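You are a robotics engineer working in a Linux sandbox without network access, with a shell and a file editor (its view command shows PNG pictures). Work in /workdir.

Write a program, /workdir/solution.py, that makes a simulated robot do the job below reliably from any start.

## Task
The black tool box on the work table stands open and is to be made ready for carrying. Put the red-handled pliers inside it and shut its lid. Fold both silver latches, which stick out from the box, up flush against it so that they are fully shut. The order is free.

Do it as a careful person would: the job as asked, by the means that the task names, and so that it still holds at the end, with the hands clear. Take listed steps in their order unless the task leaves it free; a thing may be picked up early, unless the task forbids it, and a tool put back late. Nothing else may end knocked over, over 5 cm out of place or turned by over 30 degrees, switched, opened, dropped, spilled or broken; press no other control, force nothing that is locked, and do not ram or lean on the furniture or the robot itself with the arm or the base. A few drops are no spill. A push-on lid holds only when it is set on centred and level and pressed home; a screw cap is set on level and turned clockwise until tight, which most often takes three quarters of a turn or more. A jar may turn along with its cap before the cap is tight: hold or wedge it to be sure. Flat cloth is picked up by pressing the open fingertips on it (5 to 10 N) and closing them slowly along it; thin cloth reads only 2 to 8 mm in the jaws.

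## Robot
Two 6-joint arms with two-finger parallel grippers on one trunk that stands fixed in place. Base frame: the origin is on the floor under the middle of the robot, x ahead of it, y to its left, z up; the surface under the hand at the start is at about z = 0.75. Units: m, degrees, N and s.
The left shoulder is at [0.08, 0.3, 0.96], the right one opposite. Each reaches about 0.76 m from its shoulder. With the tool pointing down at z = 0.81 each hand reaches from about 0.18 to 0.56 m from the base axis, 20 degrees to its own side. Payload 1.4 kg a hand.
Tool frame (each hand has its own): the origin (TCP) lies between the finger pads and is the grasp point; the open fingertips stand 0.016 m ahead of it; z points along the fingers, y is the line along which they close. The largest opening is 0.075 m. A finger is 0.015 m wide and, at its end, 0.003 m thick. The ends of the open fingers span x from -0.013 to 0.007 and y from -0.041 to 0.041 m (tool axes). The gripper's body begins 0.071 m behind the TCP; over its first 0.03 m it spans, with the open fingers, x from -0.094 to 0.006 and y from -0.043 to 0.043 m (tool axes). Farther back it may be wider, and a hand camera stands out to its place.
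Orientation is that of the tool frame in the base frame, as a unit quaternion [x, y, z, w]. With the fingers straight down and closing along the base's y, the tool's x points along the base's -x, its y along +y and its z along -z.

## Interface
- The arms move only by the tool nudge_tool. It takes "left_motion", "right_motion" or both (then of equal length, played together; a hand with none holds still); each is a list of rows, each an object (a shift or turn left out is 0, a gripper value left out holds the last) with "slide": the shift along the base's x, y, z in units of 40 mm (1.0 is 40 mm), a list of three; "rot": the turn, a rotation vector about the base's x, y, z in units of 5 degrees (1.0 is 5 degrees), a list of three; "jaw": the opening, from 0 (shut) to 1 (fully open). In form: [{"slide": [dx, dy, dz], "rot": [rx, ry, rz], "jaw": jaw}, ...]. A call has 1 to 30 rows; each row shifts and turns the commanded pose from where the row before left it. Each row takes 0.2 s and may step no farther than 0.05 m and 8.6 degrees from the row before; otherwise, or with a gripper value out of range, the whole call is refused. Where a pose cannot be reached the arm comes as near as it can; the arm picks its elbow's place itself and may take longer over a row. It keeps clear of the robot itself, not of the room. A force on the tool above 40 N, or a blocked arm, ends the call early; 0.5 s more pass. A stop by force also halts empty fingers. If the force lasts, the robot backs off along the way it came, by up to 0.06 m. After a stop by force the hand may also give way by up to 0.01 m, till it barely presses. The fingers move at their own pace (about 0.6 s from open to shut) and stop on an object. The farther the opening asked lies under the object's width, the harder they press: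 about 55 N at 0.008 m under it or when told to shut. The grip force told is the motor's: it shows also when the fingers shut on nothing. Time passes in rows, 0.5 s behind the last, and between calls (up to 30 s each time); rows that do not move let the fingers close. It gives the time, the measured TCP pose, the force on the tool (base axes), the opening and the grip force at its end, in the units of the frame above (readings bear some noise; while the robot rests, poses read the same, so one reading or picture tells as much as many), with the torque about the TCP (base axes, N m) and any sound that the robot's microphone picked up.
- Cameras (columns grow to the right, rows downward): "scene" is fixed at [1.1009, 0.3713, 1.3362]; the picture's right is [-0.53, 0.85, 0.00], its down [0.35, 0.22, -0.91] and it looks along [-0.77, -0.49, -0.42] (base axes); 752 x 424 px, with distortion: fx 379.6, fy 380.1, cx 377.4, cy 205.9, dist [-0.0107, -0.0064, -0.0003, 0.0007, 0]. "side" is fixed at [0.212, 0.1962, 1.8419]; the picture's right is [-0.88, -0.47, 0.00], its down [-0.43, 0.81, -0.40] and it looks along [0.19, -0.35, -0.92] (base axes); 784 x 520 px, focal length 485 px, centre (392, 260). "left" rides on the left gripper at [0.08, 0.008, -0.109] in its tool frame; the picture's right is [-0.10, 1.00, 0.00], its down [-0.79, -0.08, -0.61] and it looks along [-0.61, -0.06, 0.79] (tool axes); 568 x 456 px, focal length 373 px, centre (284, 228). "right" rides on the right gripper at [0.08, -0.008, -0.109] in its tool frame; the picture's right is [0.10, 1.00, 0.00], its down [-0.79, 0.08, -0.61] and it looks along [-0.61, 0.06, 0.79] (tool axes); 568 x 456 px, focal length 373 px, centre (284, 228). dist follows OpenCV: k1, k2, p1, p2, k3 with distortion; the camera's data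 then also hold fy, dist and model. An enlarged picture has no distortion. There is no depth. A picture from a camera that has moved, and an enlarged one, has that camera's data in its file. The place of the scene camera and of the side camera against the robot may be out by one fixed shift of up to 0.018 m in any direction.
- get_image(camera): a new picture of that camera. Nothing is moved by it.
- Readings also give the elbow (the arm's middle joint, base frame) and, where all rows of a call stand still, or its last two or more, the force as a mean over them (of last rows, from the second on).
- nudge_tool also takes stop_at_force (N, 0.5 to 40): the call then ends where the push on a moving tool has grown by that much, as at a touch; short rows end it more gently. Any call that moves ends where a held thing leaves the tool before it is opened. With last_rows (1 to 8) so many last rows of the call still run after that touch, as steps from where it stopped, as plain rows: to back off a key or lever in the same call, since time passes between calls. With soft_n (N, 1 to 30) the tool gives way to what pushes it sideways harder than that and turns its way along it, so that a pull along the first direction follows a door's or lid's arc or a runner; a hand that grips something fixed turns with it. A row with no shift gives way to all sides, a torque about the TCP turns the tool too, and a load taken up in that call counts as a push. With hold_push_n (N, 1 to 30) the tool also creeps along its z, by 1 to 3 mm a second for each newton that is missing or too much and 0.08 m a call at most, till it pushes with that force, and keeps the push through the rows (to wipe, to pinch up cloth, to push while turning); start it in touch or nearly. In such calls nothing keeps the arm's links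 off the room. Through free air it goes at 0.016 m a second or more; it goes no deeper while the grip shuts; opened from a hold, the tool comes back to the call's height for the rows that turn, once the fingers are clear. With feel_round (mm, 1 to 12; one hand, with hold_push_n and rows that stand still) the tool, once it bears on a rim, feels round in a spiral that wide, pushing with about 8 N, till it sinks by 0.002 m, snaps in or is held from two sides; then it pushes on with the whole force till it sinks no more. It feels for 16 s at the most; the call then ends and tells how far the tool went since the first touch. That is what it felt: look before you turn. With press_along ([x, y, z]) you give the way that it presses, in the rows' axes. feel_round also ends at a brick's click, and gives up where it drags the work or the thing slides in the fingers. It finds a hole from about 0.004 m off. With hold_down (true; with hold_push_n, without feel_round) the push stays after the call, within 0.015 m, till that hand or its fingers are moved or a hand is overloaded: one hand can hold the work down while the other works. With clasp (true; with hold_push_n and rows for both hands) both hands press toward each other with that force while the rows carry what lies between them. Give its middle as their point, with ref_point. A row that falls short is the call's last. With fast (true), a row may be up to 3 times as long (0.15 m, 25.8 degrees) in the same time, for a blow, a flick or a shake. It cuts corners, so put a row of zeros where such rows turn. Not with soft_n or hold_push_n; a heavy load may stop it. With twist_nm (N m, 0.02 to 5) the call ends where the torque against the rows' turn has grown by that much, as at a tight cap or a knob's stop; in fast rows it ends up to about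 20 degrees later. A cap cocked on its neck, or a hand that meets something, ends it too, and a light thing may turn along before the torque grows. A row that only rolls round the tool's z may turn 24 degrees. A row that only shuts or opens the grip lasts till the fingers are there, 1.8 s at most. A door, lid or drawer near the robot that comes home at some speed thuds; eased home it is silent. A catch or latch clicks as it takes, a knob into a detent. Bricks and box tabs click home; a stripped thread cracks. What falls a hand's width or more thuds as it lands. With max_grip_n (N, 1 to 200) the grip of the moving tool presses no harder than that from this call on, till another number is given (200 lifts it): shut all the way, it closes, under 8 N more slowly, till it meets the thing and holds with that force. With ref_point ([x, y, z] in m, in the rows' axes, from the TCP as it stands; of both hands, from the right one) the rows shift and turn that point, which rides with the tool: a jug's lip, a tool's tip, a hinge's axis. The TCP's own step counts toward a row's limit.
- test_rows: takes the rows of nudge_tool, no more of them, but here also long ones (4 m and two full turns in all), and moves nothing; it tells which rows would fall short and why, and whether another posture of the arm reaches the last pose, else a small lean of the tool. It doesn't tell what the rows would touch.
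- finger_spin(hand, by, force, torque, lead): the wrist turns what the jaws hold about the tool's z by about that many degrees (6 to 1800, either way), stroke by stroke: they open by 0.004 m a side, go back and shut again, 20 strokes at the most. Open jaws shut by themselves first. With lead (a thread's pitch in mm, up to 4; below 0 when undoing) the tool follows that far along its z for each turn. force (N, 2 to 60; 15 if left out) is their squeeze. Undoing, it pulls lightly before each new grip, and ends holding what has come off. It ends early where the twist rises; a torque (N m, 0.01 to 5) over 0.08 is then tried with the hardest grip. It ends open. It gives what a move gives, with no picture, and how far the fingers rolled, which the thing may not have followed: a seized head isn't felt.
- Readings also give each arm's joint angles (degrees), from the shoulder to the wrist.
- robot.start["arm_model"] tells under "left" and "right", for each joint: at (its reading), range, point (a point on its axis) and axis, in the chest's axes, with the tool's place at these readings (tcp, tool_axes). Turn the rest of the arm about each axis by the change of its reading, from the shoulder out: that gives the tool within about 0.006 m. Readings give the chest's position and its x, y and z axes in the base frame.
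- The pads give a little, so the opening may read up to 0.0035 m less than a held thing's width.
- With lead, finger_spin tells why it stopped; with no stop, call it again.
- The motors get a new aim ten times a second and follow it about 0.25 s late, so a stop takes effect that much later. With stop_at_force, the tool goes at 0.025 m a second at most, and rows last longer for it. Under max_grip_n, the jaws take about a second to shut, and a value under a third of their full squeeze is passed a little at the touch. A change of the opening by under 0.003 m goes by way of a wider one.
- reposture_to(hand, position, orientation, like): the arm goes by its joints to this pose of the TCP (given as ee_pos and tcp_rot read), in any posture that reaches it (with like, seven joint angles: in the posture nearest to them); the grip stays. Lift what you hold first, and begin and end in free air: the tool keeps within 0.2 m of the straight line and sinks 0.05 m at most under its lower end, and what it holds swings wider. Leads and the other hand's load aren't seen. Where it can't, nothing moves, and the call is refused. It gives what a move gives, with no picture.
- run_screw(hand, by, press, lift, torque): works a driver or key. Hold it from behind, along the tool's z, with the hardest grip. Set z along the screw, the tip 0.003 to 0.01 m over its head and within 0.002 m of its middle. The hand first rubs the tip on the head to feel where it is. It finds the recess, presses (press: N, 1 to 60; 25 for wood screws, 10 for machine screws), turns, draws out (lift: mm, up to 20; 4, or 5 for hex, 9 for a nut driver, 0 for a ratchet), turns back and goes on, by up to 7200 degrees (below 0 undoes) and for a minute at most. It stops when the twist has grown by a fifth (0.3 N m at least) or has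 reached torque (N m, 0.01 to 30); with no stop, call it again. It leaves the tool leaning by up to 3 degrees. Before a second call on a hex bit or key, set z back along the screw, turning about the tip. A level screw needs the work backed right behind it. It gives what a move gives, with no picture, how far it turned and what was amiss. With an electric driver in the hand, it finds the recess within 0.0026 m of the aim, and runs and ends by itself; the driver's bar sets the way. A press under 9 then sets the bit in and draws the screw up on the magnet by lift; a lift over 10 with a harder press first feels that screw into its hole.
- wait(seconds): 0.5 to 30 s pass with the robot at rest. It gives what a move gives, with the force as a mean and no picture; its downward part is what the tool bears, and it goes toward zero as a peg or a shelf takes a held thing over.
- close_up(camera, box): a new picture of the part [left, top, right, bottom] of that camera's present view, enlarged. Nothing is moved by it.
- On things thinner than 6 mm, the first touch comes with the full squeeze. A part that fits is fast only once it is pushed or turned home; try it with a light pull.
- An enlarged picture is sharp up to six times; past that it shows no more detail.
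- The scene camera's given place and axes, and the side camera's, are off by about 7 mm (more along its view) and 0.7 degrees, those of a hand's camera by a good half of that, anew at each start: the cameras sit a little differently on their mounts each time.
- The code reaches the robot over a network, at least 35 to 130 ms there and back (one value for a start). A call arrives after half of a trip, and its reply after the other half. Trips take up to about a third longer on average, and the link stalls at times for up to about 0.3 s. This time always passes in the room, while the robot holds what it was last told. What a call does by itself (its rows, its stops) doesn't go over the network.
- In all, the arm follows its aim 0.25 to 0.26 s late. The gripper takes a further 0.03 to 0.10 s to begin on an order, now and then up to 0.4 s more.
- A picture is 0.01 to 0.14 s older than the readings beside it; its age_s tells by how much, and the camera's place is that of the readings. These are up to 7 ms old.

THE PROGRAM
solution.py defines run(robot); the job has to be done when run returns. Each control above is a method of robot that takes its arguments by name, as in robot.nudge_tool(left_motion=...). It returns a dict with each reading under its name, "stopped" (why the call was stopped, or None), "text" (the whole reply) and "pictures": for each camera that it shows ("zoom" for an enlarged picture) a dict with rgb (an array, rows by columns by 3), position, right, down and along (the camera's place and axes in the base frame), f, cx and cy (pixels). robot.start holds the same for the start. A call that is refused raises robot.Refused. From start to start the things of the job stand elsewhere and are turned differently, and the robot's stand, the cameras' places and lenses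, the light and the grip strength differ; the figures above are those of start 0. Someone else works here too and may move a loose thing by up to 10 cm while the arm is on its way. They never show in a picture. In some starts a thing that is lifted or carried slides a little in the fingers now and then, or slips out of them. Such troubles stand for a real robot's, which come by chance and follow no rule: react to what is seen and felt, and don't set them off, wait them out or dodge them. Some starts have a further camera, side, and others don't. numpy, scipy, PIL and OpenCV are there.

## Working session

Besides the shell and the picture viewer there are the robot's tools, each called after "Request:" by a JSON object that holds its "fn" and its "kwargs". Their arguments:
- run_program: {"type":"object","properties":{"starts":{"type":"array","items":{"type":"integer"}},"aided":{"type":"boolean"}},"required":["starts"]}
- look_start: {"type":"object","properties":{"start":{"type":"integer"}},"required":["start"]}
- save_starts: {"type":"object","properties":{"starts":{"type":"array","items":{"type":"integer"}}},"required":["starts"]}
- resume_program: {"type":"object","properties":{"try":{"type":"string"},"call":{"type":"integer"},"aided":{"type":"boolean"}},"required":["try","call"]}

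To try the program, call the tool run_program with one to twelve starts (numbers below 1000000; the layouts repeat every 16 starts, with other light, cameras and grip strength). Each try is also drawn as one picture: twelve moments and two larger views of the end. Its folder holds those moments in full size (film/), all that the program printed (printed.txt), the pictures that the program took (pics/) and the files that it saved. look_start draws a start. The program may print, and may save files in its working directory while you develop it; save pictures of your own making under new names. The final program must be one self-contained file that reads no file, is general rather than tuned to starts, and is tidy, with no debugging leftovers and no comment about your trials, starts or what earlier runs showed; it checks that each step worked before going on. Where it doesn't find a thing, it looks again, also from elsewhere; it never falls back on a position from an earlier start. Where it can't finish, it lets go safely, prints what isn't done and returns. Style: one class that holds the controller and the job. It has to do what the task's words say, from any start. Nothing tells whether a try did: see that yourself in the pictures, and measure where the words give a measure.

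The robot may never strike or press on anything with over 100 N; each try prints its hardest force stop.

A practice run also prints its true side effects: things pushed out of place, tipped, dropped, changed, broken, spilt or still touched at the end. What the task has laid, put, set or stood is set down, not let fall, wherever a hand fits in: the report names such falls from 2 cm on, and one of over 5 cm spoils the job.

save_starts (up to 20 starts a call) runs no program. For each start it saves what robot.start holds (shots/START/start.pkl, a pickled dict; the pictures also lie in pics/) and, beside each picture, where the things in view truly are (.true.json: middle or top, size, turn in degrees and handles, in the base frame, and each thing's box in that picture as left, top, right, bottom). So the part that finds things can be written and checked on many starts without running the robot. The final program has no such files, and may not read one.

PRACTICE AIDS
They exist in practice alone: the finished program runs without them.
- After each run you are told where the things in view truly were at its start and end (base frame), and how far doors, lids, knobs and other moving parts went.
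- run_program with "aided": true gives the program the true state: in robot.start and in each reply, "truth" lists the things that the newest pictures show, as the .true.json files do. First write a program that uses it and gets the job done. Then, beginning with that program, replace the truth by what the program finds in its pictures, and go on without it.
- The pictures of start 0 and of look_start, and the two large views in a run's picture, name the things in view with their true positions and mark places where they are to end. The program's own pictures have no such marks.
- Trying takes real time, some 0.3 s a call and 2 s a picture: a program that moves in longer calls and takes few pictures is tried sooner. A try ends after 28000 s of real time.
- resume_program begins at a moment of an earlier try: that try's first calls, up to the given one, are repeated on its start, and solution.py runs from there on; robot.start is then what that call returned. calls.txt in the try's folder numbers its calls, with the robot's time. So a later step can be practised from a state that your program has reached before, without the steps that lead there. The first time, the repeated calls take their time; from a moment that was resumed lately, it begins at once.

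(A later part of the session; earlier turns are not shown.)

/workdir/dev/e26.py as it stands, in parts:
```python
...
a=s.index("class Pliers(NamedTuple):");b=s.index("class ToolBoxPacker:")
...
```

Request:
{"fn": "run_program", "kwargs": {"starts": [1008,1009,1010,1011,1012,1013,1014,1015,1016,1017,1018,1019]}}

```text
start 1008: the program ran to its end; ended at 255 s after 102 calls; force stops 0; side effects: none; picture: runs/035_start1008/film.png
truly, at the start (base frame, m): pliers middle [0.251, -0.132, 0.758], turned -123.0 degrees; tool box top [0.587, -0.036, 0.76], turned -135.0 degrees; tool box lid middle [0.707, -0.165, 0.975], turned to 105.0 degrees (shut 0.0, open 105.0); left catch middle [0.572, 0.13, 0.841], turned to 100.0 degrees (shut 0.0, open 100.0); right catch middle [0.417, -0.025, 0.835], turned to 100.0 degrees (shut 0.0, open 100.0); screw middle [0.502, -0.327, 0.821], turned -135.0 degrees; screw middle [0.678, -0.298, 0.769], turned 156.0 degrees; screw middle [0.684, -0.295, 0.766], turned -90.0 degrees; chair seat middle [0.502, -0.598, 0.79], turned -135.0 degrees; washer middle [0.703, -0.286, 0.763], turned -75.0 degrees; screw middle [0.708, -0.287, 0.767], turned 75.0 degrees; screw middle [0.71, -0.266, 0.766], turned 48.0 degrees; tool box middle [0.585, -0.037, 0.82], turned -135.0 degrees; screw middle [0.715, -0.278, 0.766], turned -104.0 degrees; cross-head screwdriver middle [0.648, -0.223, 0.764], turned -140.0 degrees; screw tray middle [0.736, -0.313, 0.77], turned -135.0 degrees
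truly, at the end (base frame, m): tool box lid middle [0.576, -0.037, 0.92], turned to -0.0 degrees (shut 0.0, open 105.0); left catch middle [0.569, 0.12, 0.871], turned to 0.1 degrees (shut 0.0, open 100.0); right catch middle [0.419, -0.04, 0.868], turned to 0.0 degrees (shut 0.0, open 100.0); screw middle [0.502, -0.327, 0.821], turned -135.0 degrees; chair seat middle [0.502, -0.598, 0.79], turned -135.0 degrees; screw middle [0.587, -0.422, 0.821], turned -135.0 degrees; flat screwdriver middle [0.301, -0.785, 0.764], turned -39.0 degrees
truly, parts that move: tool box lid turns from 0 (shut) to 105 (open) degrees: 105 at the start, -0 to 105 on the way, -0 at the end; left catch turns from 0 (shut) to 100 (open) degrees: 100 at the start, 0.1 to 100 on the way, 0.1 at the end; right catch turns from 0 (shut) to 100 (open) degrees: 100 at the start, -0 to 100 on the way, 0 at the end
Done: the pliers are in the box, and its lid and both latches are shut.

start 1009: the program ran to its end; ended at 368 s after 168 calls; force stops 0; side effects: none; picture: runs/035_start1009/film.png
truly, at the start (base frame, m): pliers middle [0.251, -0.137, 0.758], turned -113.0 degrees; tool box top [0.587, 0.034, 0.76], turned -135.0 degrees; tool box lid middle [0.707, -0.095, 0.975], turned to 105.0 degrees (shut 0.0, open 105.0); left catch middle [0.572, 0.201, 0.841], turned to 100.0 degrees (shut 0.0, open 100.0); right catch middle [0.417, 0.045, 0.835], turned to 100.0 degrees (shut 0.0, open 100.0); screw middle [0.502, -0.256, 0.821], turned -135.0 degrees; screw middle [0.587, -0.351, 0.821], turned -135.0 degrees; chair seat middle [0.502, -0.527, 0.79], turned -135.0 degrees; screw middle [0.678, -0.227, 0.769], turned 156.0 degrees; screw middle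 [0.684, -0.224, 0.766], turned -90.0 degrees; screw middle [0.696, -0.232, 0.771], turned -19.0 degrees; screw middle [0.705, -0.241, 0.77], turned -131.0 degrees; tool box middle [0.585, 0.033, 0.82], turned -135.0 degrees; washer middle [0.703, -0.216, 0.763], turned -75.0 degrees; screw middle [0.708, -0.216, 0.767], turned 75.0 degrees; screw middle [0.714, -0.235, 0.771], turned -158.0 degrees
truly, at the end (base frame, m): tool box lid middle [0.58, 0.032, 0.921], turned to -0.0 degrees (shut 0.0, open 105.0); left catch middle [0.571, 0.189, 0.872], turned to 0.1 degrees (shut 0.0, open 100.0); right catch middle [0.423, 0.026, 0.868], turned to 0.0 degrees (shut 0.0, open 100.0); chair seat middle [0.502, -0.527, 0.79], turned -135.0 degrees; flat screwdriver middle [0.301, -0.714, 0.764], turned -39.0 degrees; screw middle [0.502, -0.256, 0.821], turned -135.0 degrees; screw middle [0.587, -0.351, 0.821], turned -135.0 degrees; tension knob middle [0.124, -0.815, 0.846], turned to 720.0 degrees (shut 0.0, open 2160.0); gas lift column middle [0.185, -0.869, 1.078], slid to 0.1 (shut 0.0, open 0.1); screw middle [0.674, -0.44, 0.821], turned -135.0 degrees
truly, parts that move: tool box lid turns from 0 (shut) to 105 (open) degrees: 105 at the start, -0 to 105 on the way, -0 at the end; left catch turns from 0 (shut) to 100 (open) degrees: 100 at the start, 0.1 to 100 on the way, 0.1 at the end; right catch turns from 0 (shut) to 100 (open) degrees: 100 at the start, -0 to 100 on the way, 0 at the end; tension knob turns from 0 (shut) to 2160 (open) degrees: 720 at the start, 720 to 720 on the way, 720 at the end; gas lift column slides from 0 (shut) to 100 (open) mm: 100 at the start, 100 to 100 on the way, 100 at the end
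Trying again: the pliers have moved.
Done: the pliers are in the box, and its lid and both latches are shut.

start 1010: the program ran to its end; ended at 275 s after 114 calls; force stops 0; side effects: none; picture: runs/035_start1010/film.png
truly, at the start (base frame, m): pliers middle [0.334, -0.149, 0.758], turned -129.0 degrees; tool box top [0.622, 0.07, 0.76], turned -135.0 degrees; tool box lid middle [0.742, -0.059, 0.975], turned to 105.0 degrees (shut 0.0, open 105.0); left catch middle [0.607, 0.236, 0.841], turned to 100.0 degrees (shut 0.0, open 100.0); right catch middle [0.452, 0.081, 0.835], turned to 100.0 degrees (shut 0.0, open 100.0); screw middle [0.537, -0.221, 0.821], turned -135.0 degrees; chair seat middle [0.538, -0.492, 0.79], turned -135.0 degrees; tool box middle [0.621, 0.069, 0.82], turned -135.0 degrees; screw middle [0.719, -0.189, 0.766], turned -90.0 degrees; flat screwdriver middle [0.336, -0.679, 0.764], turned -39.0 degrees; screw middle [0.753, -0.229, 0.766], turned -109.0 degrees; screw middle [0.757, -0.247, 0.766], turned -138.0 degrees; screw middle [0.749, -0.2, 0.771], turned -158.0 degrees; screw middle [0.758, -0.225, 0.769], turned 87.0 degrees; screw middle [0.772, -0.237, 0.766], turned 21.0 degrees; screw middle [0.765, -0.2, 0.766], turned 86.0 degrees
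truly, at the end (base frame, m): tool box lid middle [0.615, 0.073, 0.921], turned to -0.0 degrees (shut 0.0, open 105.0); left catch middle [0.613, 0.231, 0.872], turned to 0.1 degrees (shut 0.0, open 100.0); right catch middle [0.458, 0.075, 0.869], turned to 0.0 degrees (shut 0.0, open 100.0); flat screwdriver middle [0.336, -0.679, 0.764], turned -39.0 degrees; chair seat middle [0.538, -0.492, 0.79], turned -135.0 degrees; tension knob middle [0.159, -0.78, 0.846], turned to 720.0 degrees (shut 0.0, open 2160.0); screw middle [0.537, -0.221, 0.821], turned -135.0 degrees; gas lift column middle [0.221, -0.834, 1.078], slid to 0.1 (shut 0.0, open 0.1); screw middle [0.622, -0.316, 0.821], turned -135.0 degrees; rocking housing middle [0.201, -0.816, 0.809], turned to -0.0 degrees (shut 0.0, open 12.0)
truly, parts that move: tool box lid turns from 0 (shut) to 105 (open) degrees: 105 at the start, -0 to 105 on the way, -0 at the end; left catch turns from 0 (shut) to 100 (open) degrees: 100 at the start, 0.1 to 100 on the way, 0.1 at the end; right catch turns from 0 (shut) to 100 (open) degrees: 100 at the start, 0 to 100 on the way, 0 at the end; tension knob turns from 0 (shut) to 2160 (open) degrees: 720 at the start, 720 to 720 on the way, 720 at the end; gas lift column slides from 0 (shut) to 100 (open) mm: 100 at the start, 100 to 100 on the way, 100 at the end; rocking housing turns from 0 (shut) to 12 (open) degrees: -0 at the start, -0 to -0 on the way, -0 at the end
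Done: the pliers are in the box, and its lid and both latches are shut.

start 1011: the program ran to its end; ended at 240 s after 98 calls; force stops 0; side effects: none; picture: runs/035_start1011/film.png
truly, at the start (base frame, m): pliers middle [0.309, -0.246, 0.758], turned -173.0 degrees; tool box top [0.587, -0.036, 0.76], turned -135.0 degrees; tool box lid middle [0.707, -0.165, 0.975], turned to 105.0 degrees (shut 0.0, open 105.0); left catch middle [0.572, 0.13, 0.841], turned to 100.0 degrees (shut 0.0, open 100.0); right catch middle [0.417, -0.025, 0.835], turned to 100.0 degrees (shut 0.0, open 100.0); screw middle [0.502, -0.327, 0.821], turned -135.0 degrees; chair seat middle [0.502, -0.598, 0.79], turned -135.0 degrees; tool box middle [0.585, -0.037, 0.82], turned -135.0 degrees; cross-head screwdriver middle [0.648, -0.223, 0.764], turned -140.0 degrees; screw tray middle [0.736, -0.313, 0.77], turned -135.0 degrees
truly, at the end (base frame, m): tool box lid middle [0.577, -0.036, 0.921], turned to -0.0 degrees (shut 0.0, open 105.0); left catch middle [0.573, 0.122, 0.872], turned to 0.1 degrees (shut 0.0, open 100.0); right catch middle [0.42, -0.036, 0.869], turned to 0.0 degrees (shut 0.0, open 100.0); screw middle [0.502, -0.327, 0.821], turned -135.0 degrees; chair seat middle [0.502, -0.598, 0.79], turned -135.0 degrees; screw middle [0.587, -0.422, 0.821], turned -135.0 degrees; flat screwdriver middle [0.301, -0.785, 0.764], turned -39.0 degrees
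truly, parts that move: tool box lid turns from 0 (shut) to 105 (open) degrees: 105 at the start, -0 to 105 on the way, -0 at the end; left catch turns from 0 (shut) to 100 (open) degrees: 100 at the start, 0.1 to 100 on the way, 0.1 at the end; right catch turns from 0 (shut) to 100 (open) degrees: 100 at the start, 0 to 100 on the way, 0 at the end
Done: the pliers are in the box, and its lid and both latches are shut.

start 1012: the program ran to its end; ended at 279 s after 120 calls; force stops 0; side effects: none; picture: runs/035_start1012/film.png
truly, at the start (base frame, m): pliers middle [0.287, -0.126, 0.758], turned -174.0 degrees; tool box top [0.658, 0.034, 0.76], turned -135.0 degrees; tool box lid middle [0.778, -0.095, 0.975], turned to 105.0 degrees (shut 0.0, open 105.0); left catch middle [0.642, 0.201, 0.841], turned to 100.0 degrees (shut 0.0, open 100.0); right catch middle [0.487, 0.045, 0.835], turned to 100.0 degrees (shut 0.0, open 100.0); screw middle [0.573, -0.256, 0.821], turned -135.0 degrees; chair seat middle [0.573, -0.527, 0.79], turned -135.0 degrees; screw middle [0.749, -0.227, 0.769], turned 156.0 degrees; tool box middle [0.656, 0.033, 0.82], turned -135.0 degrees; screw middle [0.767, -0.232, 0.771], turned -19.0 degrees; screw middle [0.776, -0.241, 0.77], turned -131.0 degrees; screw middle [0.779, -0.216, 0.767], turned 75.0 degrees; flat screwdriver middle [0.372, -0.714, 0.764], turned -39.0 degrees; screw middle [0.785, -0.235, 0.771], turned -158.0 degrees; screw middle [0.794, -0.26, 0.769], turned 87.0 degrees; screw middle [0.781, -0.196, 0.766], turned 48.0 degrees
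truly, at the end (base frame, m): tool box lid middle [0.65, 0.037, 0.921], turned to -0.0 degrees (shut 0.0, open 105.0); left catch middle [0.647, 0.195, 0.872], turned to 0.1 degrees (shut 0.0, open 100.0); right catch middle [0.493, 0.038, 0.869], turned to 0.0 degrees (shut 0.0, open 100.0); flat screwdriver middle [0.372, -0.714, 0.764], turned -39.0 degrees; chair seat middle [0.573, -0.527, 0.79], turned -135.0 degrees; tension knob middle [0.195, -0.815, 0.846], turned to 720.0 degrees (shut 0.0, open 2160.0); gas lift column middle [0.256, -0.869, 1.078], slid to 0.1 (shut 0.0, open 0.1); screw middle [0.658, -0.351, 0.821], turned -135.0 degrees; rocking housing middle [0.236, -0.852, 0.809], turned to -0.0 degrees (shut 0.0, open 12.0)
truly, parts that move: tool box lid turns from 0 (shut) to 105 (open) degrees: 105 at the start, -0 to 105 on the way, -0 at the end; left catch turns from 0 (shut) to 100 (open) degrees: 100 at the start, 0.1 to 100 on the way, 0.1 at the end; right catch turns from 0 (shut) to 100 (open) degrees: 100 at the start, 0 to 100 on the way, 0 at the end; tension knob turns from 0 (shut) to 2160 (open) degrees: 720 at the start, 720 to 720 on the way, 720 at the end; gas lift column slides from 0 (shut) to 100 (open) mm: 100 at the start, 100 to 100 on the way, 100 at the end; rocking housing turns from 0 (shut) to 12 (open) degrees: -0 at the start, -0 to -0 on the way, -0 at the end
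Done: the pliers are in the box, and its lid and both latches are shut.

start 1013: the program ran to its end; ended at 396 s after 171 calls; force stops 0; side effects: none; picture: runs/035_start1013/film.png
truly, at the start (base frame, m): pliers middle [0.298, -0.154, 0.758], turned 14.0 degrees; tool box top [0.622, 0.07, 0.76], turned -135.0 degrees; tool box lid middle [0.742, -0.059, 0.975], turned to 105.0 degrees (shut 0.0, open 105.0); left catch middle [0.607, 0.236, 0.841], turned to 100.0 degrees (shut 0.0, open 100.0); right catch middle [0.452, 0.081, 0.835], turned to 100.0 degrees (shut 0.0, open 100.0); screw middle [0.537, -0.221, 0.821], turned -135.0 degrees; chair seat middle [0.538, -0.492, 0.79], turned -135.0 degrees; tool box middle [0.621, 0.069, 0.82], turned -135.0 degrees; screw middle [0.713, -0.192, 0.769], turned 156.0 degrees; washer middle [0.731, -0.283, 0.751], turned -135.0 degrees; screw middle [0.732, -0.197, 0.771], turned -19.0 degrees; screw middle [0.74, -0.206, 0.77], turned -131.0 degrees; screw middle [0.757, -0.247, 0.766], turned -138.0 degrees; flat screwdriver middle [0.336, -0.679, 0.764], turned -39.0 degrees; screw middle [0.744, -0.181, 0.767], turned 75.0 degrees; screw middle [0.749, -0.2, 0.771], turned -158.0 degrees
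truly, at the end (base frame, m): tool box lid middle [0.615, 0.072, 0.921], turned to -0.0 degrees (shut 0.0, open 105.0); left catch middle [0.612, 0.23, 0.872], turned to 0.0 degrees (shut 0.0, open 100.0); right catch middle [0.458, 0.074, 0.869], turned to 0.0 degrees (shut 0.0, open 100.0); flat screwdriver middle [0.336, -0.679, 0.764], turned -39.0 degrees; chair seat middle [0.538, -0.492, 0.79], turned -135.0 degrees; tension knob middle [0.159, -0.78, 0.846], turned to 720.0 degrees (shut 0.0, open 2160.0); gas lift column middle [0.221, -0.834, 1.078], slid to 0.1 (shut 0.0, open 0.1); screw middle [0.622, -0.316, 0.821], turned -135.0 degrees; rocking housing middle [0.201, -0.816, 0.809], turned to -0.0 degrees (shut 0.0, open 12.0)
truly, parts that move: tool box lid turns from 0 (shut) to 105 (open) degrees: 105 at the start, -0 to 105 on the way, -0 at the end; left catch turns from 0 (shut) to 100 (open) degrees: 100 at the start, -0 to 100 on the way, 0 at the end; right catch turns from 0 (shut) to 100 (open) degrees: 100 at the start, -0 to 100 on the way, 0 at the end; tension knob turns from 0 (shut) to 2160 (open) degrees: 720 at the start, 720 to 720 on the way, 720 at the end; gas lift column slides from 0 (shut) to 100 (open) mm: 100 at the start, 100 to 100 on the way, 100 at the end; rocking housing turns from 0 (shut) to 12 (open) degrees: -0 at the start, -0 to -0 on the way, -0 at the end
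Trying again: the pliers have moved.
Done: the pliers are in the box, and its lid and both latches are shut.

start 1014: the program ran to its end; ended at 350 s after 157 calls; force stops 0; side effects: none; picture: runs/035_start1014/film.png
truly, at the start (base frame, m): pliers middle [0.473, -0.273, 0.758], turned 111.0 degrees; tool box top [0.591, 0.139, 0.76], turned -90.0 degrees; tool box lid middle [0.767, 0.133, 0.975], turned to 105.0 degrees (shut 0.0, open 105.0); left catch middle [0.462, 0.247, 0.841], turned to 100.0 degrees (shut 0.0, open 100.0); right catch middle [0.463, 0.027, 0.835], turned to 100.0 degrees (shut 0.0, open 100.0); tool box middle [0.59, 0.137, 0.82], turned -90.0 degrees; cross-head screwdriver middle [0.766, 0.05, 0.764], turned -95.0 degrees
truly, at the end (base frame, m): tool box lid middle [0.581, 0.137, 0.921], turned to -0.0 degrees (shut 0.0, open 105.0); left catch middle [0.467, 0.246, 0.872], turned to 0.1 degrees (shut 0.0, open 100.0); right catch middle [0.47, 0.026, 0.869], turned to 0.0 degrees (shut 0.0, open 100.0)
truly, parts that move: tool box lid turns from 0 (shut) to 105 (open) degrees: 105 at the start, -0 to 105 on the way, -0 at the end; left catch turns from 0 (shut) to 100 (open) degrees: 100 at the start, 0.1 to 100 on the way, 0.1 at the end; right catch turns from 0 (shut) to 100 (open) degrees: 100 at the start, 0 to 100 on the way, 0 at the end
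Trying again: the pliers have moved.
Done: the pliers are in the box, and its lid and both latches are shut.

start 1015: the program ran to its end; ended at 264 s after 104 calls; force stops 0; side effects: none; picture: runs/035_start1015/film.png
truly, at the start (base frame, m): pliers middle [0.224, -0.21, 0.758], turned -155.0 degrees; tool box top [0.552, 0.07, 0.76], turned -135.0 degrees; tool box lid middle [0.672, -0.059, 0.975], turned to 105.0 degrees (shut 0.0, open 105.0); left catch middle [0.536, 0.236, 0.841], turned to 100.0 degrees (shut 0.0, open 100.0); right catch middle [0.381, 0.081, 0.835], turned to 100.0 degrees (shut 0.0, open 100.0); screw middle [0.551, -0.316, 0.821], turned -135.0 degrees; chair seat middle [0.467, -0.492, 0.79], turned -135.0 degrees; tool box middle [0.55, 0.069, 0.82], turned -135.0 degrees; screw middle [0.643, -0.192, 0.769], turned 156.0 degrees; screw middle [0.649, -0.189, 0.766], turned -90.0 degrees; screw middle [0.661, -0.197, 0.771], turned -19.0 degrees; screw middle [0.67, -0.206, 0.77], turned -131.0 degrees; screw middle [0.682, -0.229, 0.766], turned -109.0 degrees; screw middle [0.687, -0.247, 0.766], turned -138.0 degrees; screw middle [0.688, -0.225, 0.769], turned 87.0 degrees; washer middle [0.668, -0.18, 0.763], turned -75.0 degrees
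truly, at the end (base frame, m): tool box lid middle [0.546, 0.071, 0.921], turned to -0.0 degrees (shut 0.0, open 105.0); left catch middle [0.541, 0.229, 0.872], turned to 0.1 degrees (shut 0.0, open 100.0); right catch middle [0.389, 0.069, 0.869], turned to 0.0 degrees (shut 0.0, open 100.0); chair seat middle [0.467, -0.492, 0.79], turned -135.0 degrees; flat screwdriver middle [0.266, -0.679, 0.764], turned -39.0 degrees; screw middle [0.551, -0.316, 0.821], turned -135.0 degrees; screw middle [0.639, -0.404, 0.821], turned -135.0 degrees; gas lift column middle [0.15, -0.834, 1.078], slid to 0.1 (shut 0.0, open 0.1); tension knob middle [0.089, -0.78, 0.846], turned to 720.0 degrees (shut 0.0, open 2160.0); rocking housing middle [0.13, -0.816, 0.809], turned to -0.0 degrees (shut 0.0, open 12.0)
truly, parts that move: tool box lid turns from 0 (shut) to 105 (open) degrees: 105 at the start, -0 to 105 on the way, -0 at the end; left catch turns from 0 (shut) to 100 (open) degrees: 100 at the start, 0.1 to 100 on the way, 0.1 at the end; right catch turns from 0 (shut) to 100 (open) degrees: 100 at the start, 0 to 100 on the way, 0 at the end; gas lift column slides from 0 (shut) to 100 (open) mm: 100 at the start, 100 to 100 on the way, 100 at the end; tension knob turns from 0 (shut) to 2160 (open) degrees: 720 at the start, 720 to 720 on the way, 720 at the end; rocking housing turns from 0 (shut) to 12 (open) degrees: -0 at the start, -0 to -0 on the way, -0 at the end
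Done: the pliers are in the box, and its lid and both latches are shut.

start 1016: the program ran to its end; ended at 262 s after 116 calls; force stops 0; side effects: none; picture: runs/035_start1016/film.png
truly, at the start (base frame, m): pliers middle [0.39, -0.197, 0.758], turned -108.0 degrees; tool box top [0.658, 0.034, 0.76], turned -135.0 degrees; tool box lid middle [0.778, -0.095, 0.975], turned to 105.0 degrees (shut 0.0, open 105.0); left catch middle [0.642, 0.201, 0.841], turned to 100.0 degrees (shut 0.0, open 100.0); right catch middle [0.487, 0.045, 0.835], turned to 100.0 degrees (shut 0.0, open 100.0); screw middle [0.573, -0.256, 0.821], turned -135.0 degrees; chair seat middle [0.573, -0.527, 0.79], turned -135.0 degrees; screw middle [0.749, -0.227, 0.769], turned 156.0 degrees; tool box middle [0.656, 0.033, 0.82], turned -135.0 degrees; screw middle [0.767, -0.232, 0.771], turned -19.0 degrees; screw middle [0.776, -0.241, 0.77], turned -131.0 degrees; flat screwdriver middle [0.372, -0.714, 0.764], turned -39.0 degrees; screw middle [0.779, -0.216, 0.767], turned 75.0 degrees; screw middle [0.785, -0.235, 0.771], turned -158.0 degrees; screw middle [0.794, -0.26, 0.769], turned 87.0 degrees; screw middle [0.781, -0.196, 0.766], turned 48.0 degrees
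truly, at the end (base frame, m): tool box lid middle [0.65, 0.037, 0.921], turned to -0.0 degrees (shut 0.0, open 105.0); left catch middle [0.648, 0.196, 0.872], turned to 0.1 degrees (shut 0.0, open 100.0); right catch middle [0.493, 0.04, 0.869], turned to 0.0 degrees (shut 0.0, open 100.0); flat screwdriver middle [0.372, -0.714, 0.764], turned -39.0 degrees; chair seat middle [0.573, -0.527, 0.79], turned -135.0 degrees; tension knob middle [0.195, -0.815, 0.846], turned to 720.0 degrees (shut 0.0, open 2160.0); gas lift column middle [0.256, -0.869, 1.078], slid to 0.1 (shut 0.0, open 0.1); screw middle [0.658, -0.351, 0.821], turned -135.0 degrees
truly, parts that move: tool box lid turns from 0 (shut) to 105 (open) degrees: 105 at the start, -0 to 105 on the way, -0 at the end; left catch turns from 0 (shut) to 100 (open) degrees: 100 at the start, 0.1 to 100 on the way, 0.1 at the end; right catch turns from 0 (shut) to 100 (open) degrees: 100 at the start, 0 to 100 on the way, 0 at the end; tension knob turns from 0 (shut) to 2160 (open) degrees: 720 at the start, 720 to 720 on the way, 720 at the end; gas lift column slides from 0 (shut) to 100 (open) mm: 100 at the start, 100 to 100 on the way, 100 at the end; rocking housing turns from 0 (shut) to 12 (open) degrees: -0 at the start, -0 to -0 on the way, -0 at the end
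Done: the pliers are in the box, and its lid and both latches are shut.

start 1017: the program ran to its end; ended at 458 s after 202 calls; force stops 0; side effects: none; picture: runs/035_start1017/film.png
truly, at the start (base frame, m): pliers middle [0.394, -0.191, 0.758], turned -128.0 degrees; tool box top [0.622, 0.07, 0.76], turned -135.0 degrees; tool box lid middle [0.742, -0.059, 0.975], turned to 105.0 degrees (shut 0.0, open 105.0); left catch middle [0.607, 0.236, 0.841], turned to 100.0 degrees (shut 0.0, open 100.0); right catch middle [0.452, 0.081, 0.835], turned to 100.0 degrees (shut 0.0, open 100.0); screw middle [0.537, -0.221, 0.821], turned -135.0 degrees; chair seat middle [0.538, -0.492, 0.79], turned -135.0 degrees; tool box middle [0.621, 0.069, 0.82], turned -135.0 degrees; screw middle [0.713, -0.192, 0.769], turned 156.0 degrees; screw middle [0.732, -0.197, 0.771], turned -19.0 degrees; screw middle [0.74, -0.206, 0.77], turned -131.0 degrees; screw middle [0.757, -0.247, 0.766], turned -138.0 degrees; screw middle [0.744, -0.181, 0.767], turned 75.0 degrees; flat screwdriver middle [0.336, -0.679, 0.764], turned -39.0 degrees; screw middle [0.749, -0.2, 0.771], turned -158.0 degrees; screw middle [0.758, -0.225, 0.769], turned 87.0 degrees
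truly, at the end (base frame, m): tool box lid middle [0.615, 0.072, 0.921], turned to -0.0 degrees (shut 0.0, open 105.0); left catch middle [0.612, 0.23, 0.872], turned to 0.0 degrees (shut 0.0, open 100.0); right catch middle [0.458, 0.073, 0.869], turned to 0.0 degrees (shut 0.0, open 100.0); flat screwdriver middle [0.336, -0.679, 0.764], turned -39.0 degrees; chair seat middle [0.538, -0.492, 0.79], turned -135.0 degrees; tension knob middle [0.159, -0.78, 0.846], turned to 720.0 degrees (shut 0.0, open 2160.0); gas lift column middle [0.221, -0.834, 1.078], slid to 0.1 (shut 0.0, open 0.1); screw middle [0.537, -0.221, 0.821], turned -135.0 degrees; screw middle [0.622, -0.316, 0.821], turned -135.0 degrees; rocking housing middle [0.201, -0.816, 0.809], turned to -0.0 degrees (shut 0.0, open 12.0)
truly, parts that move: tool box lid turns from 0 (shut) to 105 (open) degrees: 105 at the start, -0 to 105 on the way, -0 at the end; left catch turns from 0 (shut) to 100 (open) degrees: 100 at the start, -0 to 100 on the way, 0 at the end; right catch turns from 0 (shut) to 100 (open) degrees: 100 at the start, 0 to 100 on the way, 0 at the end; tension knob turns from 0 (shut) to 2160 (open) degrees: 720 at the start, 720 to 720 on the way, 720 at the end; gas lift column slides from 0 (shut) to 100 (open) mm: 100 at the start, 100 to 100 on the way, 100 at the end; rocking housing turns from 0 (shut) to 12 (open) degrees: -0 at the start, -0 to -0 on the way, -0 at the end
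Trying again: something lies too close beside the pliers.
Trying again: the pliers have moved.
Done: the pliers are in the box, and its lid and both latches are shut.

start 1018: the program ran to its end; ended at 294 s after 113 calls; force stops 0; side effects: none; picture: runs/035_start1018/film.png
truly, at the start (base frame, m): pliers middle [0.299, -0.111, 0.758], turned -103.0 degrees; tool box top [0.587, 0.034, 0.76], turned -135.0 degrees; tool box lid middle [0.707, -0.095, 0.975], turned to 105.0 degrees (shut 0.0, open 105.0); left catch middle [0.572, 0.201, 0.841], turned to 100.0 degrees (shut 0.0, open 100.0); right catch middle [0.417, 0.045, 0.835], turned to 100.0 degrees (shut 0.0, open 100.0); screw middle [0.502, -0.256, 0.821], turned -135.0 degrees; screw middle [0.587, -0.351, 0.821], turned -135.0 degrees; chair seat middle [0.502, -0.527, 0.79], turned -135.0 degrees; screw middle [0.678, -0.227, 0.769], turned 156.0 degrees; screw middle [0.674, -0.44, 0.821], turned -135.0 degrees; screw middle [0.684, -0.224, 0.766], turned -90.0 degrees; screw middle [0.696, -0.232, 0.771], turned -19.0 degrees; screw middle [0.705, -0.241, 0.77], turned -131.0 degrees; tool box middle [0.585, 0.033, 0.82], turned -135.0 degrees; washer middle [0.703, -0.216, 0.763], turned -75.0 degrees; screw middle [0.708, -0.216, 0.767], turned 75.0 degrees
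truly, at the end (base frame, m): tool box lid middle [0.58, 0.037, 0.921], turned to -0.0 degrees (shut 0.0, open 105.0); left catch middle [0.577, 0.195, 0.872], turned to 0.1 degrees (shut 0.0, open 100.0); right catch middle [0.423, 0.038, 0.869], turned to 0.0 degrees (shut 0.0, open 100.0); chair seat middle [0.502, -0.527, 0.79], turned -135.0 degrees; screw middle [0.502, -0.256, 0.821], turned -135.0 degrees; flat screwdriver middle [0.301, -0.714, 0.764], turned -39.0 degrees; screw middle [0.587, -0.351, 0.821], turned -135.0 degrees; screw middle [0.674, -0.44, 0.821], turned -135.0 degrees; tension knob middle [0.124, -0.815, 0.846], turned to 720.0 degrees (shut 0.0, open 2160.0); gas lift column middle [0.185, -0.869, 1.078], slid to 0.1 (shut 0.0, open 0.1)
truly, parts that move: tool box lid turns from 0 (shut) to 105 (open) degrees: 105 at the start, -0 to 105 on the way, -0 at the end; left catch turns from 0 (shut) to 100 (open) degrees: 100 at the start, 0.1 to 100 on the way, 0.1 at the end; right catch turns from 0 (shut) to 100 (open) degrees: 100 at the start, 0 to 100 on the way, 0 at the end; gas lift column slides from 0 (shut) to 100 (open) mm: 100 at the start, 100 to 100 on the way, 100 at the end; tension knob turns from 0 (shut) to 2160 (open) degrees: 720 at the start, 720 to 720 on the way, 720 at the end
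Done: the pliers are in the box, and its lid and both latches are shut.

start 1019: the program ran to its end; ended at 280 s after 110 calls; force stops 0; side effects: none; picture: runs/035_start1019/film.png
truly, at the start (base frame, m): pliers middle [0.239, -0.085, 0.758], turned 3.0 degrees; tool box top [0.552, 0.07, 0.76], turned -135.0 degrees; tool box lid middle [0.672, -0.059, 0.975], turned to 105.0 degrees (shut 0.0, open 105.0); left catch middle [0.536, 0.236, 0.841], turned to 100.0 degrees (shut 0.0, open 100.0); right catch middle [0.381, 0.081, 0.835], turned to 100.0 degrees (shut 0.0, open 100.0); screw middle [0.551, -0.316, 0.821], turned -135.0 degrees; chair seat middle [0.467, -0.492, 0.79], turned -135.0 degrees; tool box middle [0.55, 0.069, 0.82], turned -135.0 degrees; screw middle [0.643, -0.192, 0.769], turned 156.0 degrees; washer middle [0.66, -0.283, 0.751], turned -135.0 degrees; screw middle [0.649, -0.189, 0.766], turned -90.0 degrees; screw middle [0.661, -0.197, 0.771], turned -19.0 degrees; screw middle [0.67, -0.206, 0.77], turned -131.0 degrees; screw middle [0.682, -0.229, 0.766], turned -109.0 degrees; screw middle [0.687, -0.247, 0.766], turned -138.0 degrees; screw middle [0.688, -0.225, 0.769], turned 87.0 degrees
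truly, at the end (base frame, m): tool box lid middle [0.544, 0.073, 0.921], turned to -0.0 degrees (shut 0.0, open 105.0); left catch middle [0.542, 0.231, 0.872], turned to 0.0 degrees (shut 0.0, open 100.0); right catch middle [0.387, 0.075, 0.869], turned to 0.0 degrees (shut 0.0, open 100.0); chair seat middle [0.467, -0.492, 0.79], turned -135.0 degrees; flat screwdriver middle [0.266, -0.679, 0.764], turned -39.0 degrees; screw middle [0.467, -0.221, 0.821], turned -135.0 degrees; screw middle [0.551, -0.316, 0.821], turned -135.0 degrees; screw middle [0.639, -0.404, 0.821], turned -135.0 degrees; gas lift column middle [0.15, -0.834, 1.078], slid to 0.1 (shut 0.0, open 0.1); tension knob middle [0.089, -0.78, 0.846], turned to 720.0 degrees (shut 0.0, open 2160.0); rocking housing middle [0.13, -0.816, 0.809], turned to -0.0 degrees (shut 0.0, open 12.0)
truly, parts that move: tool box lid turns from 0 (shut) to 105 (open) degrees: 105 at the start, -0 to 105 on the way, -0 at the end; left catch turns from 0 (shut) to 100 (open) degrees: 100 at the start, -0 to 100 on the way, 0 at the end; right catch turns from 0 (shut) to 100 (open) degrees: 100 at the start, 0 to 100 on the way, 0 at the end; gas lift column slides from 0 (shut) to 100 (open) mm: 100 at the start, 100 to 100 on the way, 100 at the end; rocking housing turns from 0 (shut) to 12 (open) degrees: -0 at the start, -0 to -0 on the way, -0 at the end; tension knob turns from 0 (shut) to 2160 (open) degrees: 720 at the start, 720 to 720 on the way, 720 at the end
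Done: the pliers are in the box, and its lid and both latches are shut.
```

```bash
cd /workdir && ls runs/035_start1008 runs/035_start1008/pics | head -70; sed -n 1,200p runs/035_start1008/calls.txt | cut -c1-170 | sed -n 40,75p
```

```text
runs/035_start1008:
calls.txt
film
film.png
pics
printed.txt
solution.py

runs/035_start1008/pics:
000_left.json
000_left.png
000_right.json
000_right.png
000_scene.json
000_scene.png
000_side.json
000_side.png
006_side.json
006_side.png
007_scene.json
007_scene.png
008_side.json
008_side.png
011_right.json
011_right.png
014_right.json
014_right.png
016_right.json
016_right.png
024_right.json
024_right.png
037_right.json
037_right.png
042_side.json
042_side.png
043_scene.json
043_scene.png
046_right.json
046_right.png
067_right.json
067_right.png
071_right.json
071_right.png
080_side.json
080_side.png
081_scene.json
081_scene.png
086_right.json
086_right.png
087_side.json
087_side.png
088_scene.json
088_scene.png
091_right.json
091_right.png
100_right.json
100_right.png
101_side.json
101_side.png
102_scene.json
102_scene.png
106_left.json
106_left.png
117_left.json
117_left.png
118_side.json
118_side.png
119_scene.json
119_scene.png
40 108.7 s nudge_tool
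41 109.5 s nudge_tool
42 110.3 s nudge_tool
43 111.1 s nudge_tool
44 112.0 s nudge_tool
45 112.8 s nudge_tool
46 113.6 s nudge_tool
47 114.4 s nudge_tool
48 115.2 s nudge_tool
49 116.0 s nudge_tool
50 116.8 s nudge_tool
51 117.6 s nudge_tool
52 119.2 s nudge_tool
53 123.2 s nudge_tool
54 124.7 s nudge_tool
55 124.8 s get_image
56 139.3 s nudge_tool
57 142.3 s nudge_tool
58 142.4 s get_image
59 145.5 s nudge_tool
60 146.3 s nudge_tool
61 148.3 s nudge_tool
62 152.6 s nudge_tool
63 157.2 s nudge_tool
64 161.8 s nudge_tool
65 161.8 s get_image
66 162.0 s get_image
67 170.4 s nudge_tool
68 178.3 s nudge_tool
69 180.4 s nudge_tool
70 180.4 s get_image
71 181.8 s get_image
72 181.9 s get_image
73 195.7 s nudge_tool
74 195.8 s get_image
75 198.0 s nudge_tool
```

```bash
cd /workdir && cat > dev/inbox.py <<'E'
import sys,glob,os,cv2,numpy as np
tiles=[]
for d in sorted(glob.glob(f'/workdir/runs/{sys.argv[1]}_start*')):
    fs=sorted(glob.glob(d+'/pics/*.png'))
    st=int(d.split('start')[1])
    scenes=[i for i,f in enumerate(fs) if f.endswith('scene.png')]
    k=scenes[-5 if st%16 in (6,12) else -4]
    hands=[f for f in fs[:k] if f.endswith(('left.png','right.png'))]
    f=hands[-2]
    im=cv2.imread(f); im=(255*(im/255.)**0.7).astype(np.uint8); im=cv2.resize(im,(380,305))
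    cv2.putText(im,f'{st} {os.path.basename(f)}',(4,16),0,0.55,(0,255,255),2); tiles.append(im)
while len(tiles)%4: tiles.append(0*tiles[0])
cv2.imwrite('/workdir/v/inbox.jpg',np.vstack([np.hstack(tiles[i:i+4]) for i in range(0,len(tiles),4)]))
E
python dev/inbox.py 035
```

```text
(no output)
```

View /workdir/v/inbox.jpg

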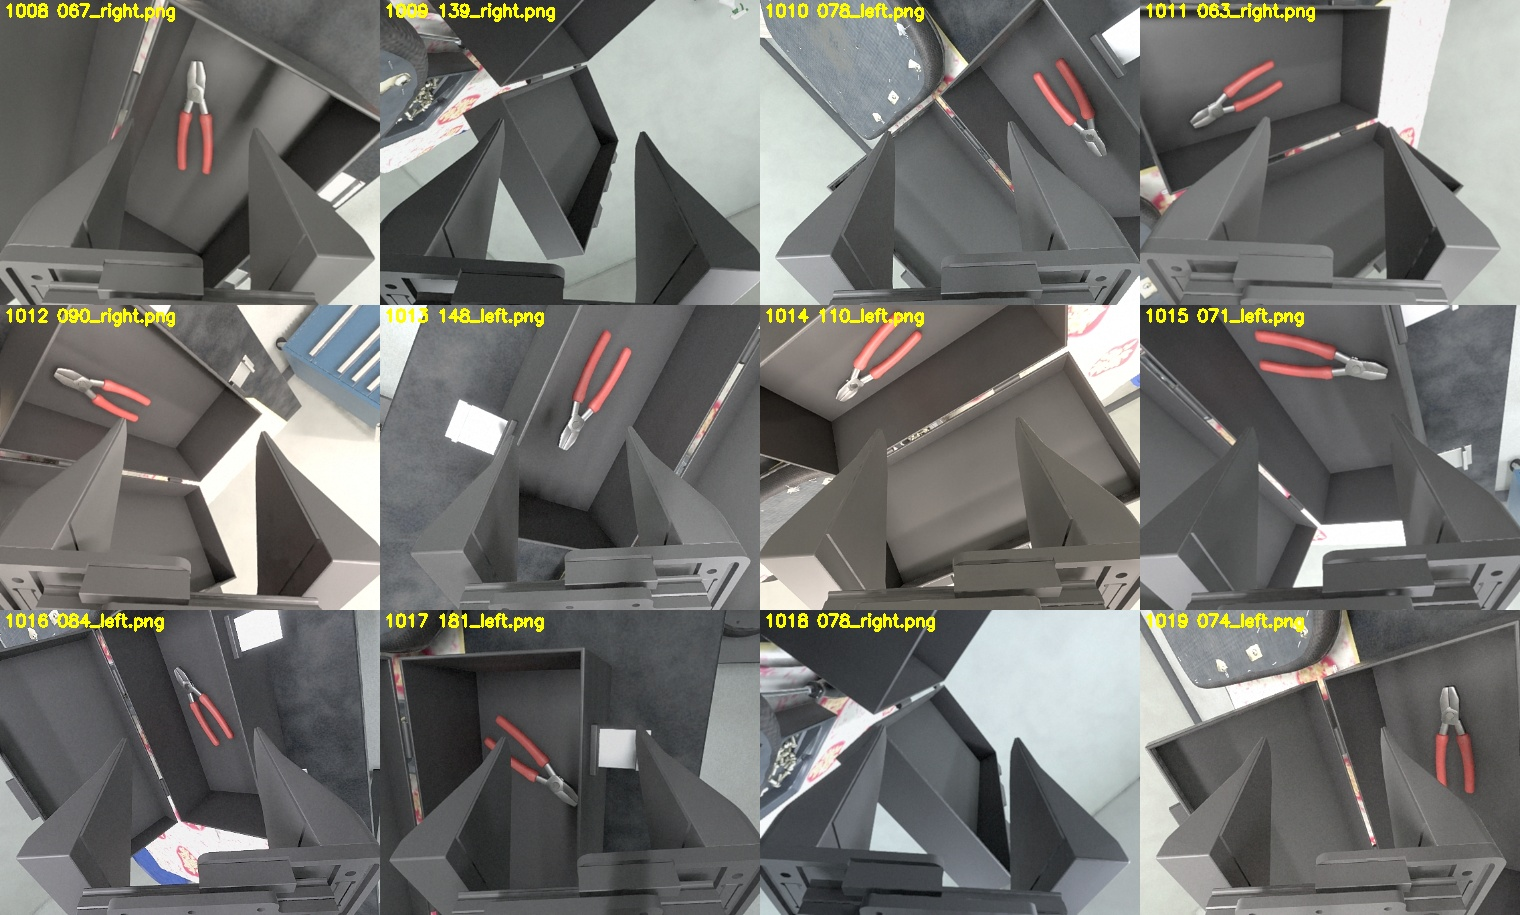

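```bash
cd /workdir && ls runs/035_start1009/pics/*.png | xargs -n1 basename | tr '\n' ' '; echo; ls runs/035_start1018/pics/*.png | xargs -n1 basename | tr '\n' ' '; python - <<'E'
import glob,os,cv2,numpy as np
rows=[]
for st,n in ((1009,139),(1018,78)):
    fs=[f for f in sorted(glob.glob(f'/workdir/runs/035_start{st}/pics/*.png')) if f.endswith(('left.png','right.png'))]
    i=[k for k,f in enumerate(fs) if os.path.basename(f).startswith('%03d'%n)][0]
    t=[]
    for f in fs[i-2:i+2]:
        im=cv2.imread(f); im=(255*(im/255.)**0.7).astype(np.uint8); im=cv2.resize(im,(380,305))
        cv2.putText(im,f'{st} {os.path.basename(f)}',(4,16),0,0.55,(0,255,255),2); t.append(im)
    rows.append(np.hstack(t))
cv2.imwrite('/workdir/v/a.jpg',np.vstack(rows))
E
```

```text
000_left.png 000_right.png 000_scene.png 000_side.png 006_side.png 007_scene.png 008_side.png 011_right.png 015_left.png 018_left.png 026_left.png 038_left.png 047_side.png 048_scene.png 051_right.png 057_left.png 059_left.png 067_left.png 084_left.png 102_left.png 106_side.png 107_scene.png 110_left.png 136_right.png 139_right.png 146_side.png 147_scene.png 149_right.png 150_side.png 151_scene.png 153_right.png 154_side.png 155_scene.png 157_right.png 172_right.png 173_side.png 174_scene.png 177_left.png 189_left.png 190_side.png 191_scene.png 
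000_left.png 000_right.png 000_scene.png 000_side.png 006_side.png 007_scene.png 008_side.png 011_right.png 015_left.png 018_left.png 026_left.png 037_left.png 041_side.png 042_scene.png 045_left.png 074_right.png 078_right.png 088_side.png 089_scene.png 093_right.png 094_side.png 095_scene.png 097_right.png 098_side.png 099_scene.png 103_left.png 114_left.png 115_side.png 116_scene.png 118_left.png 131_left.png 132_side.png 133_scene.png 
```

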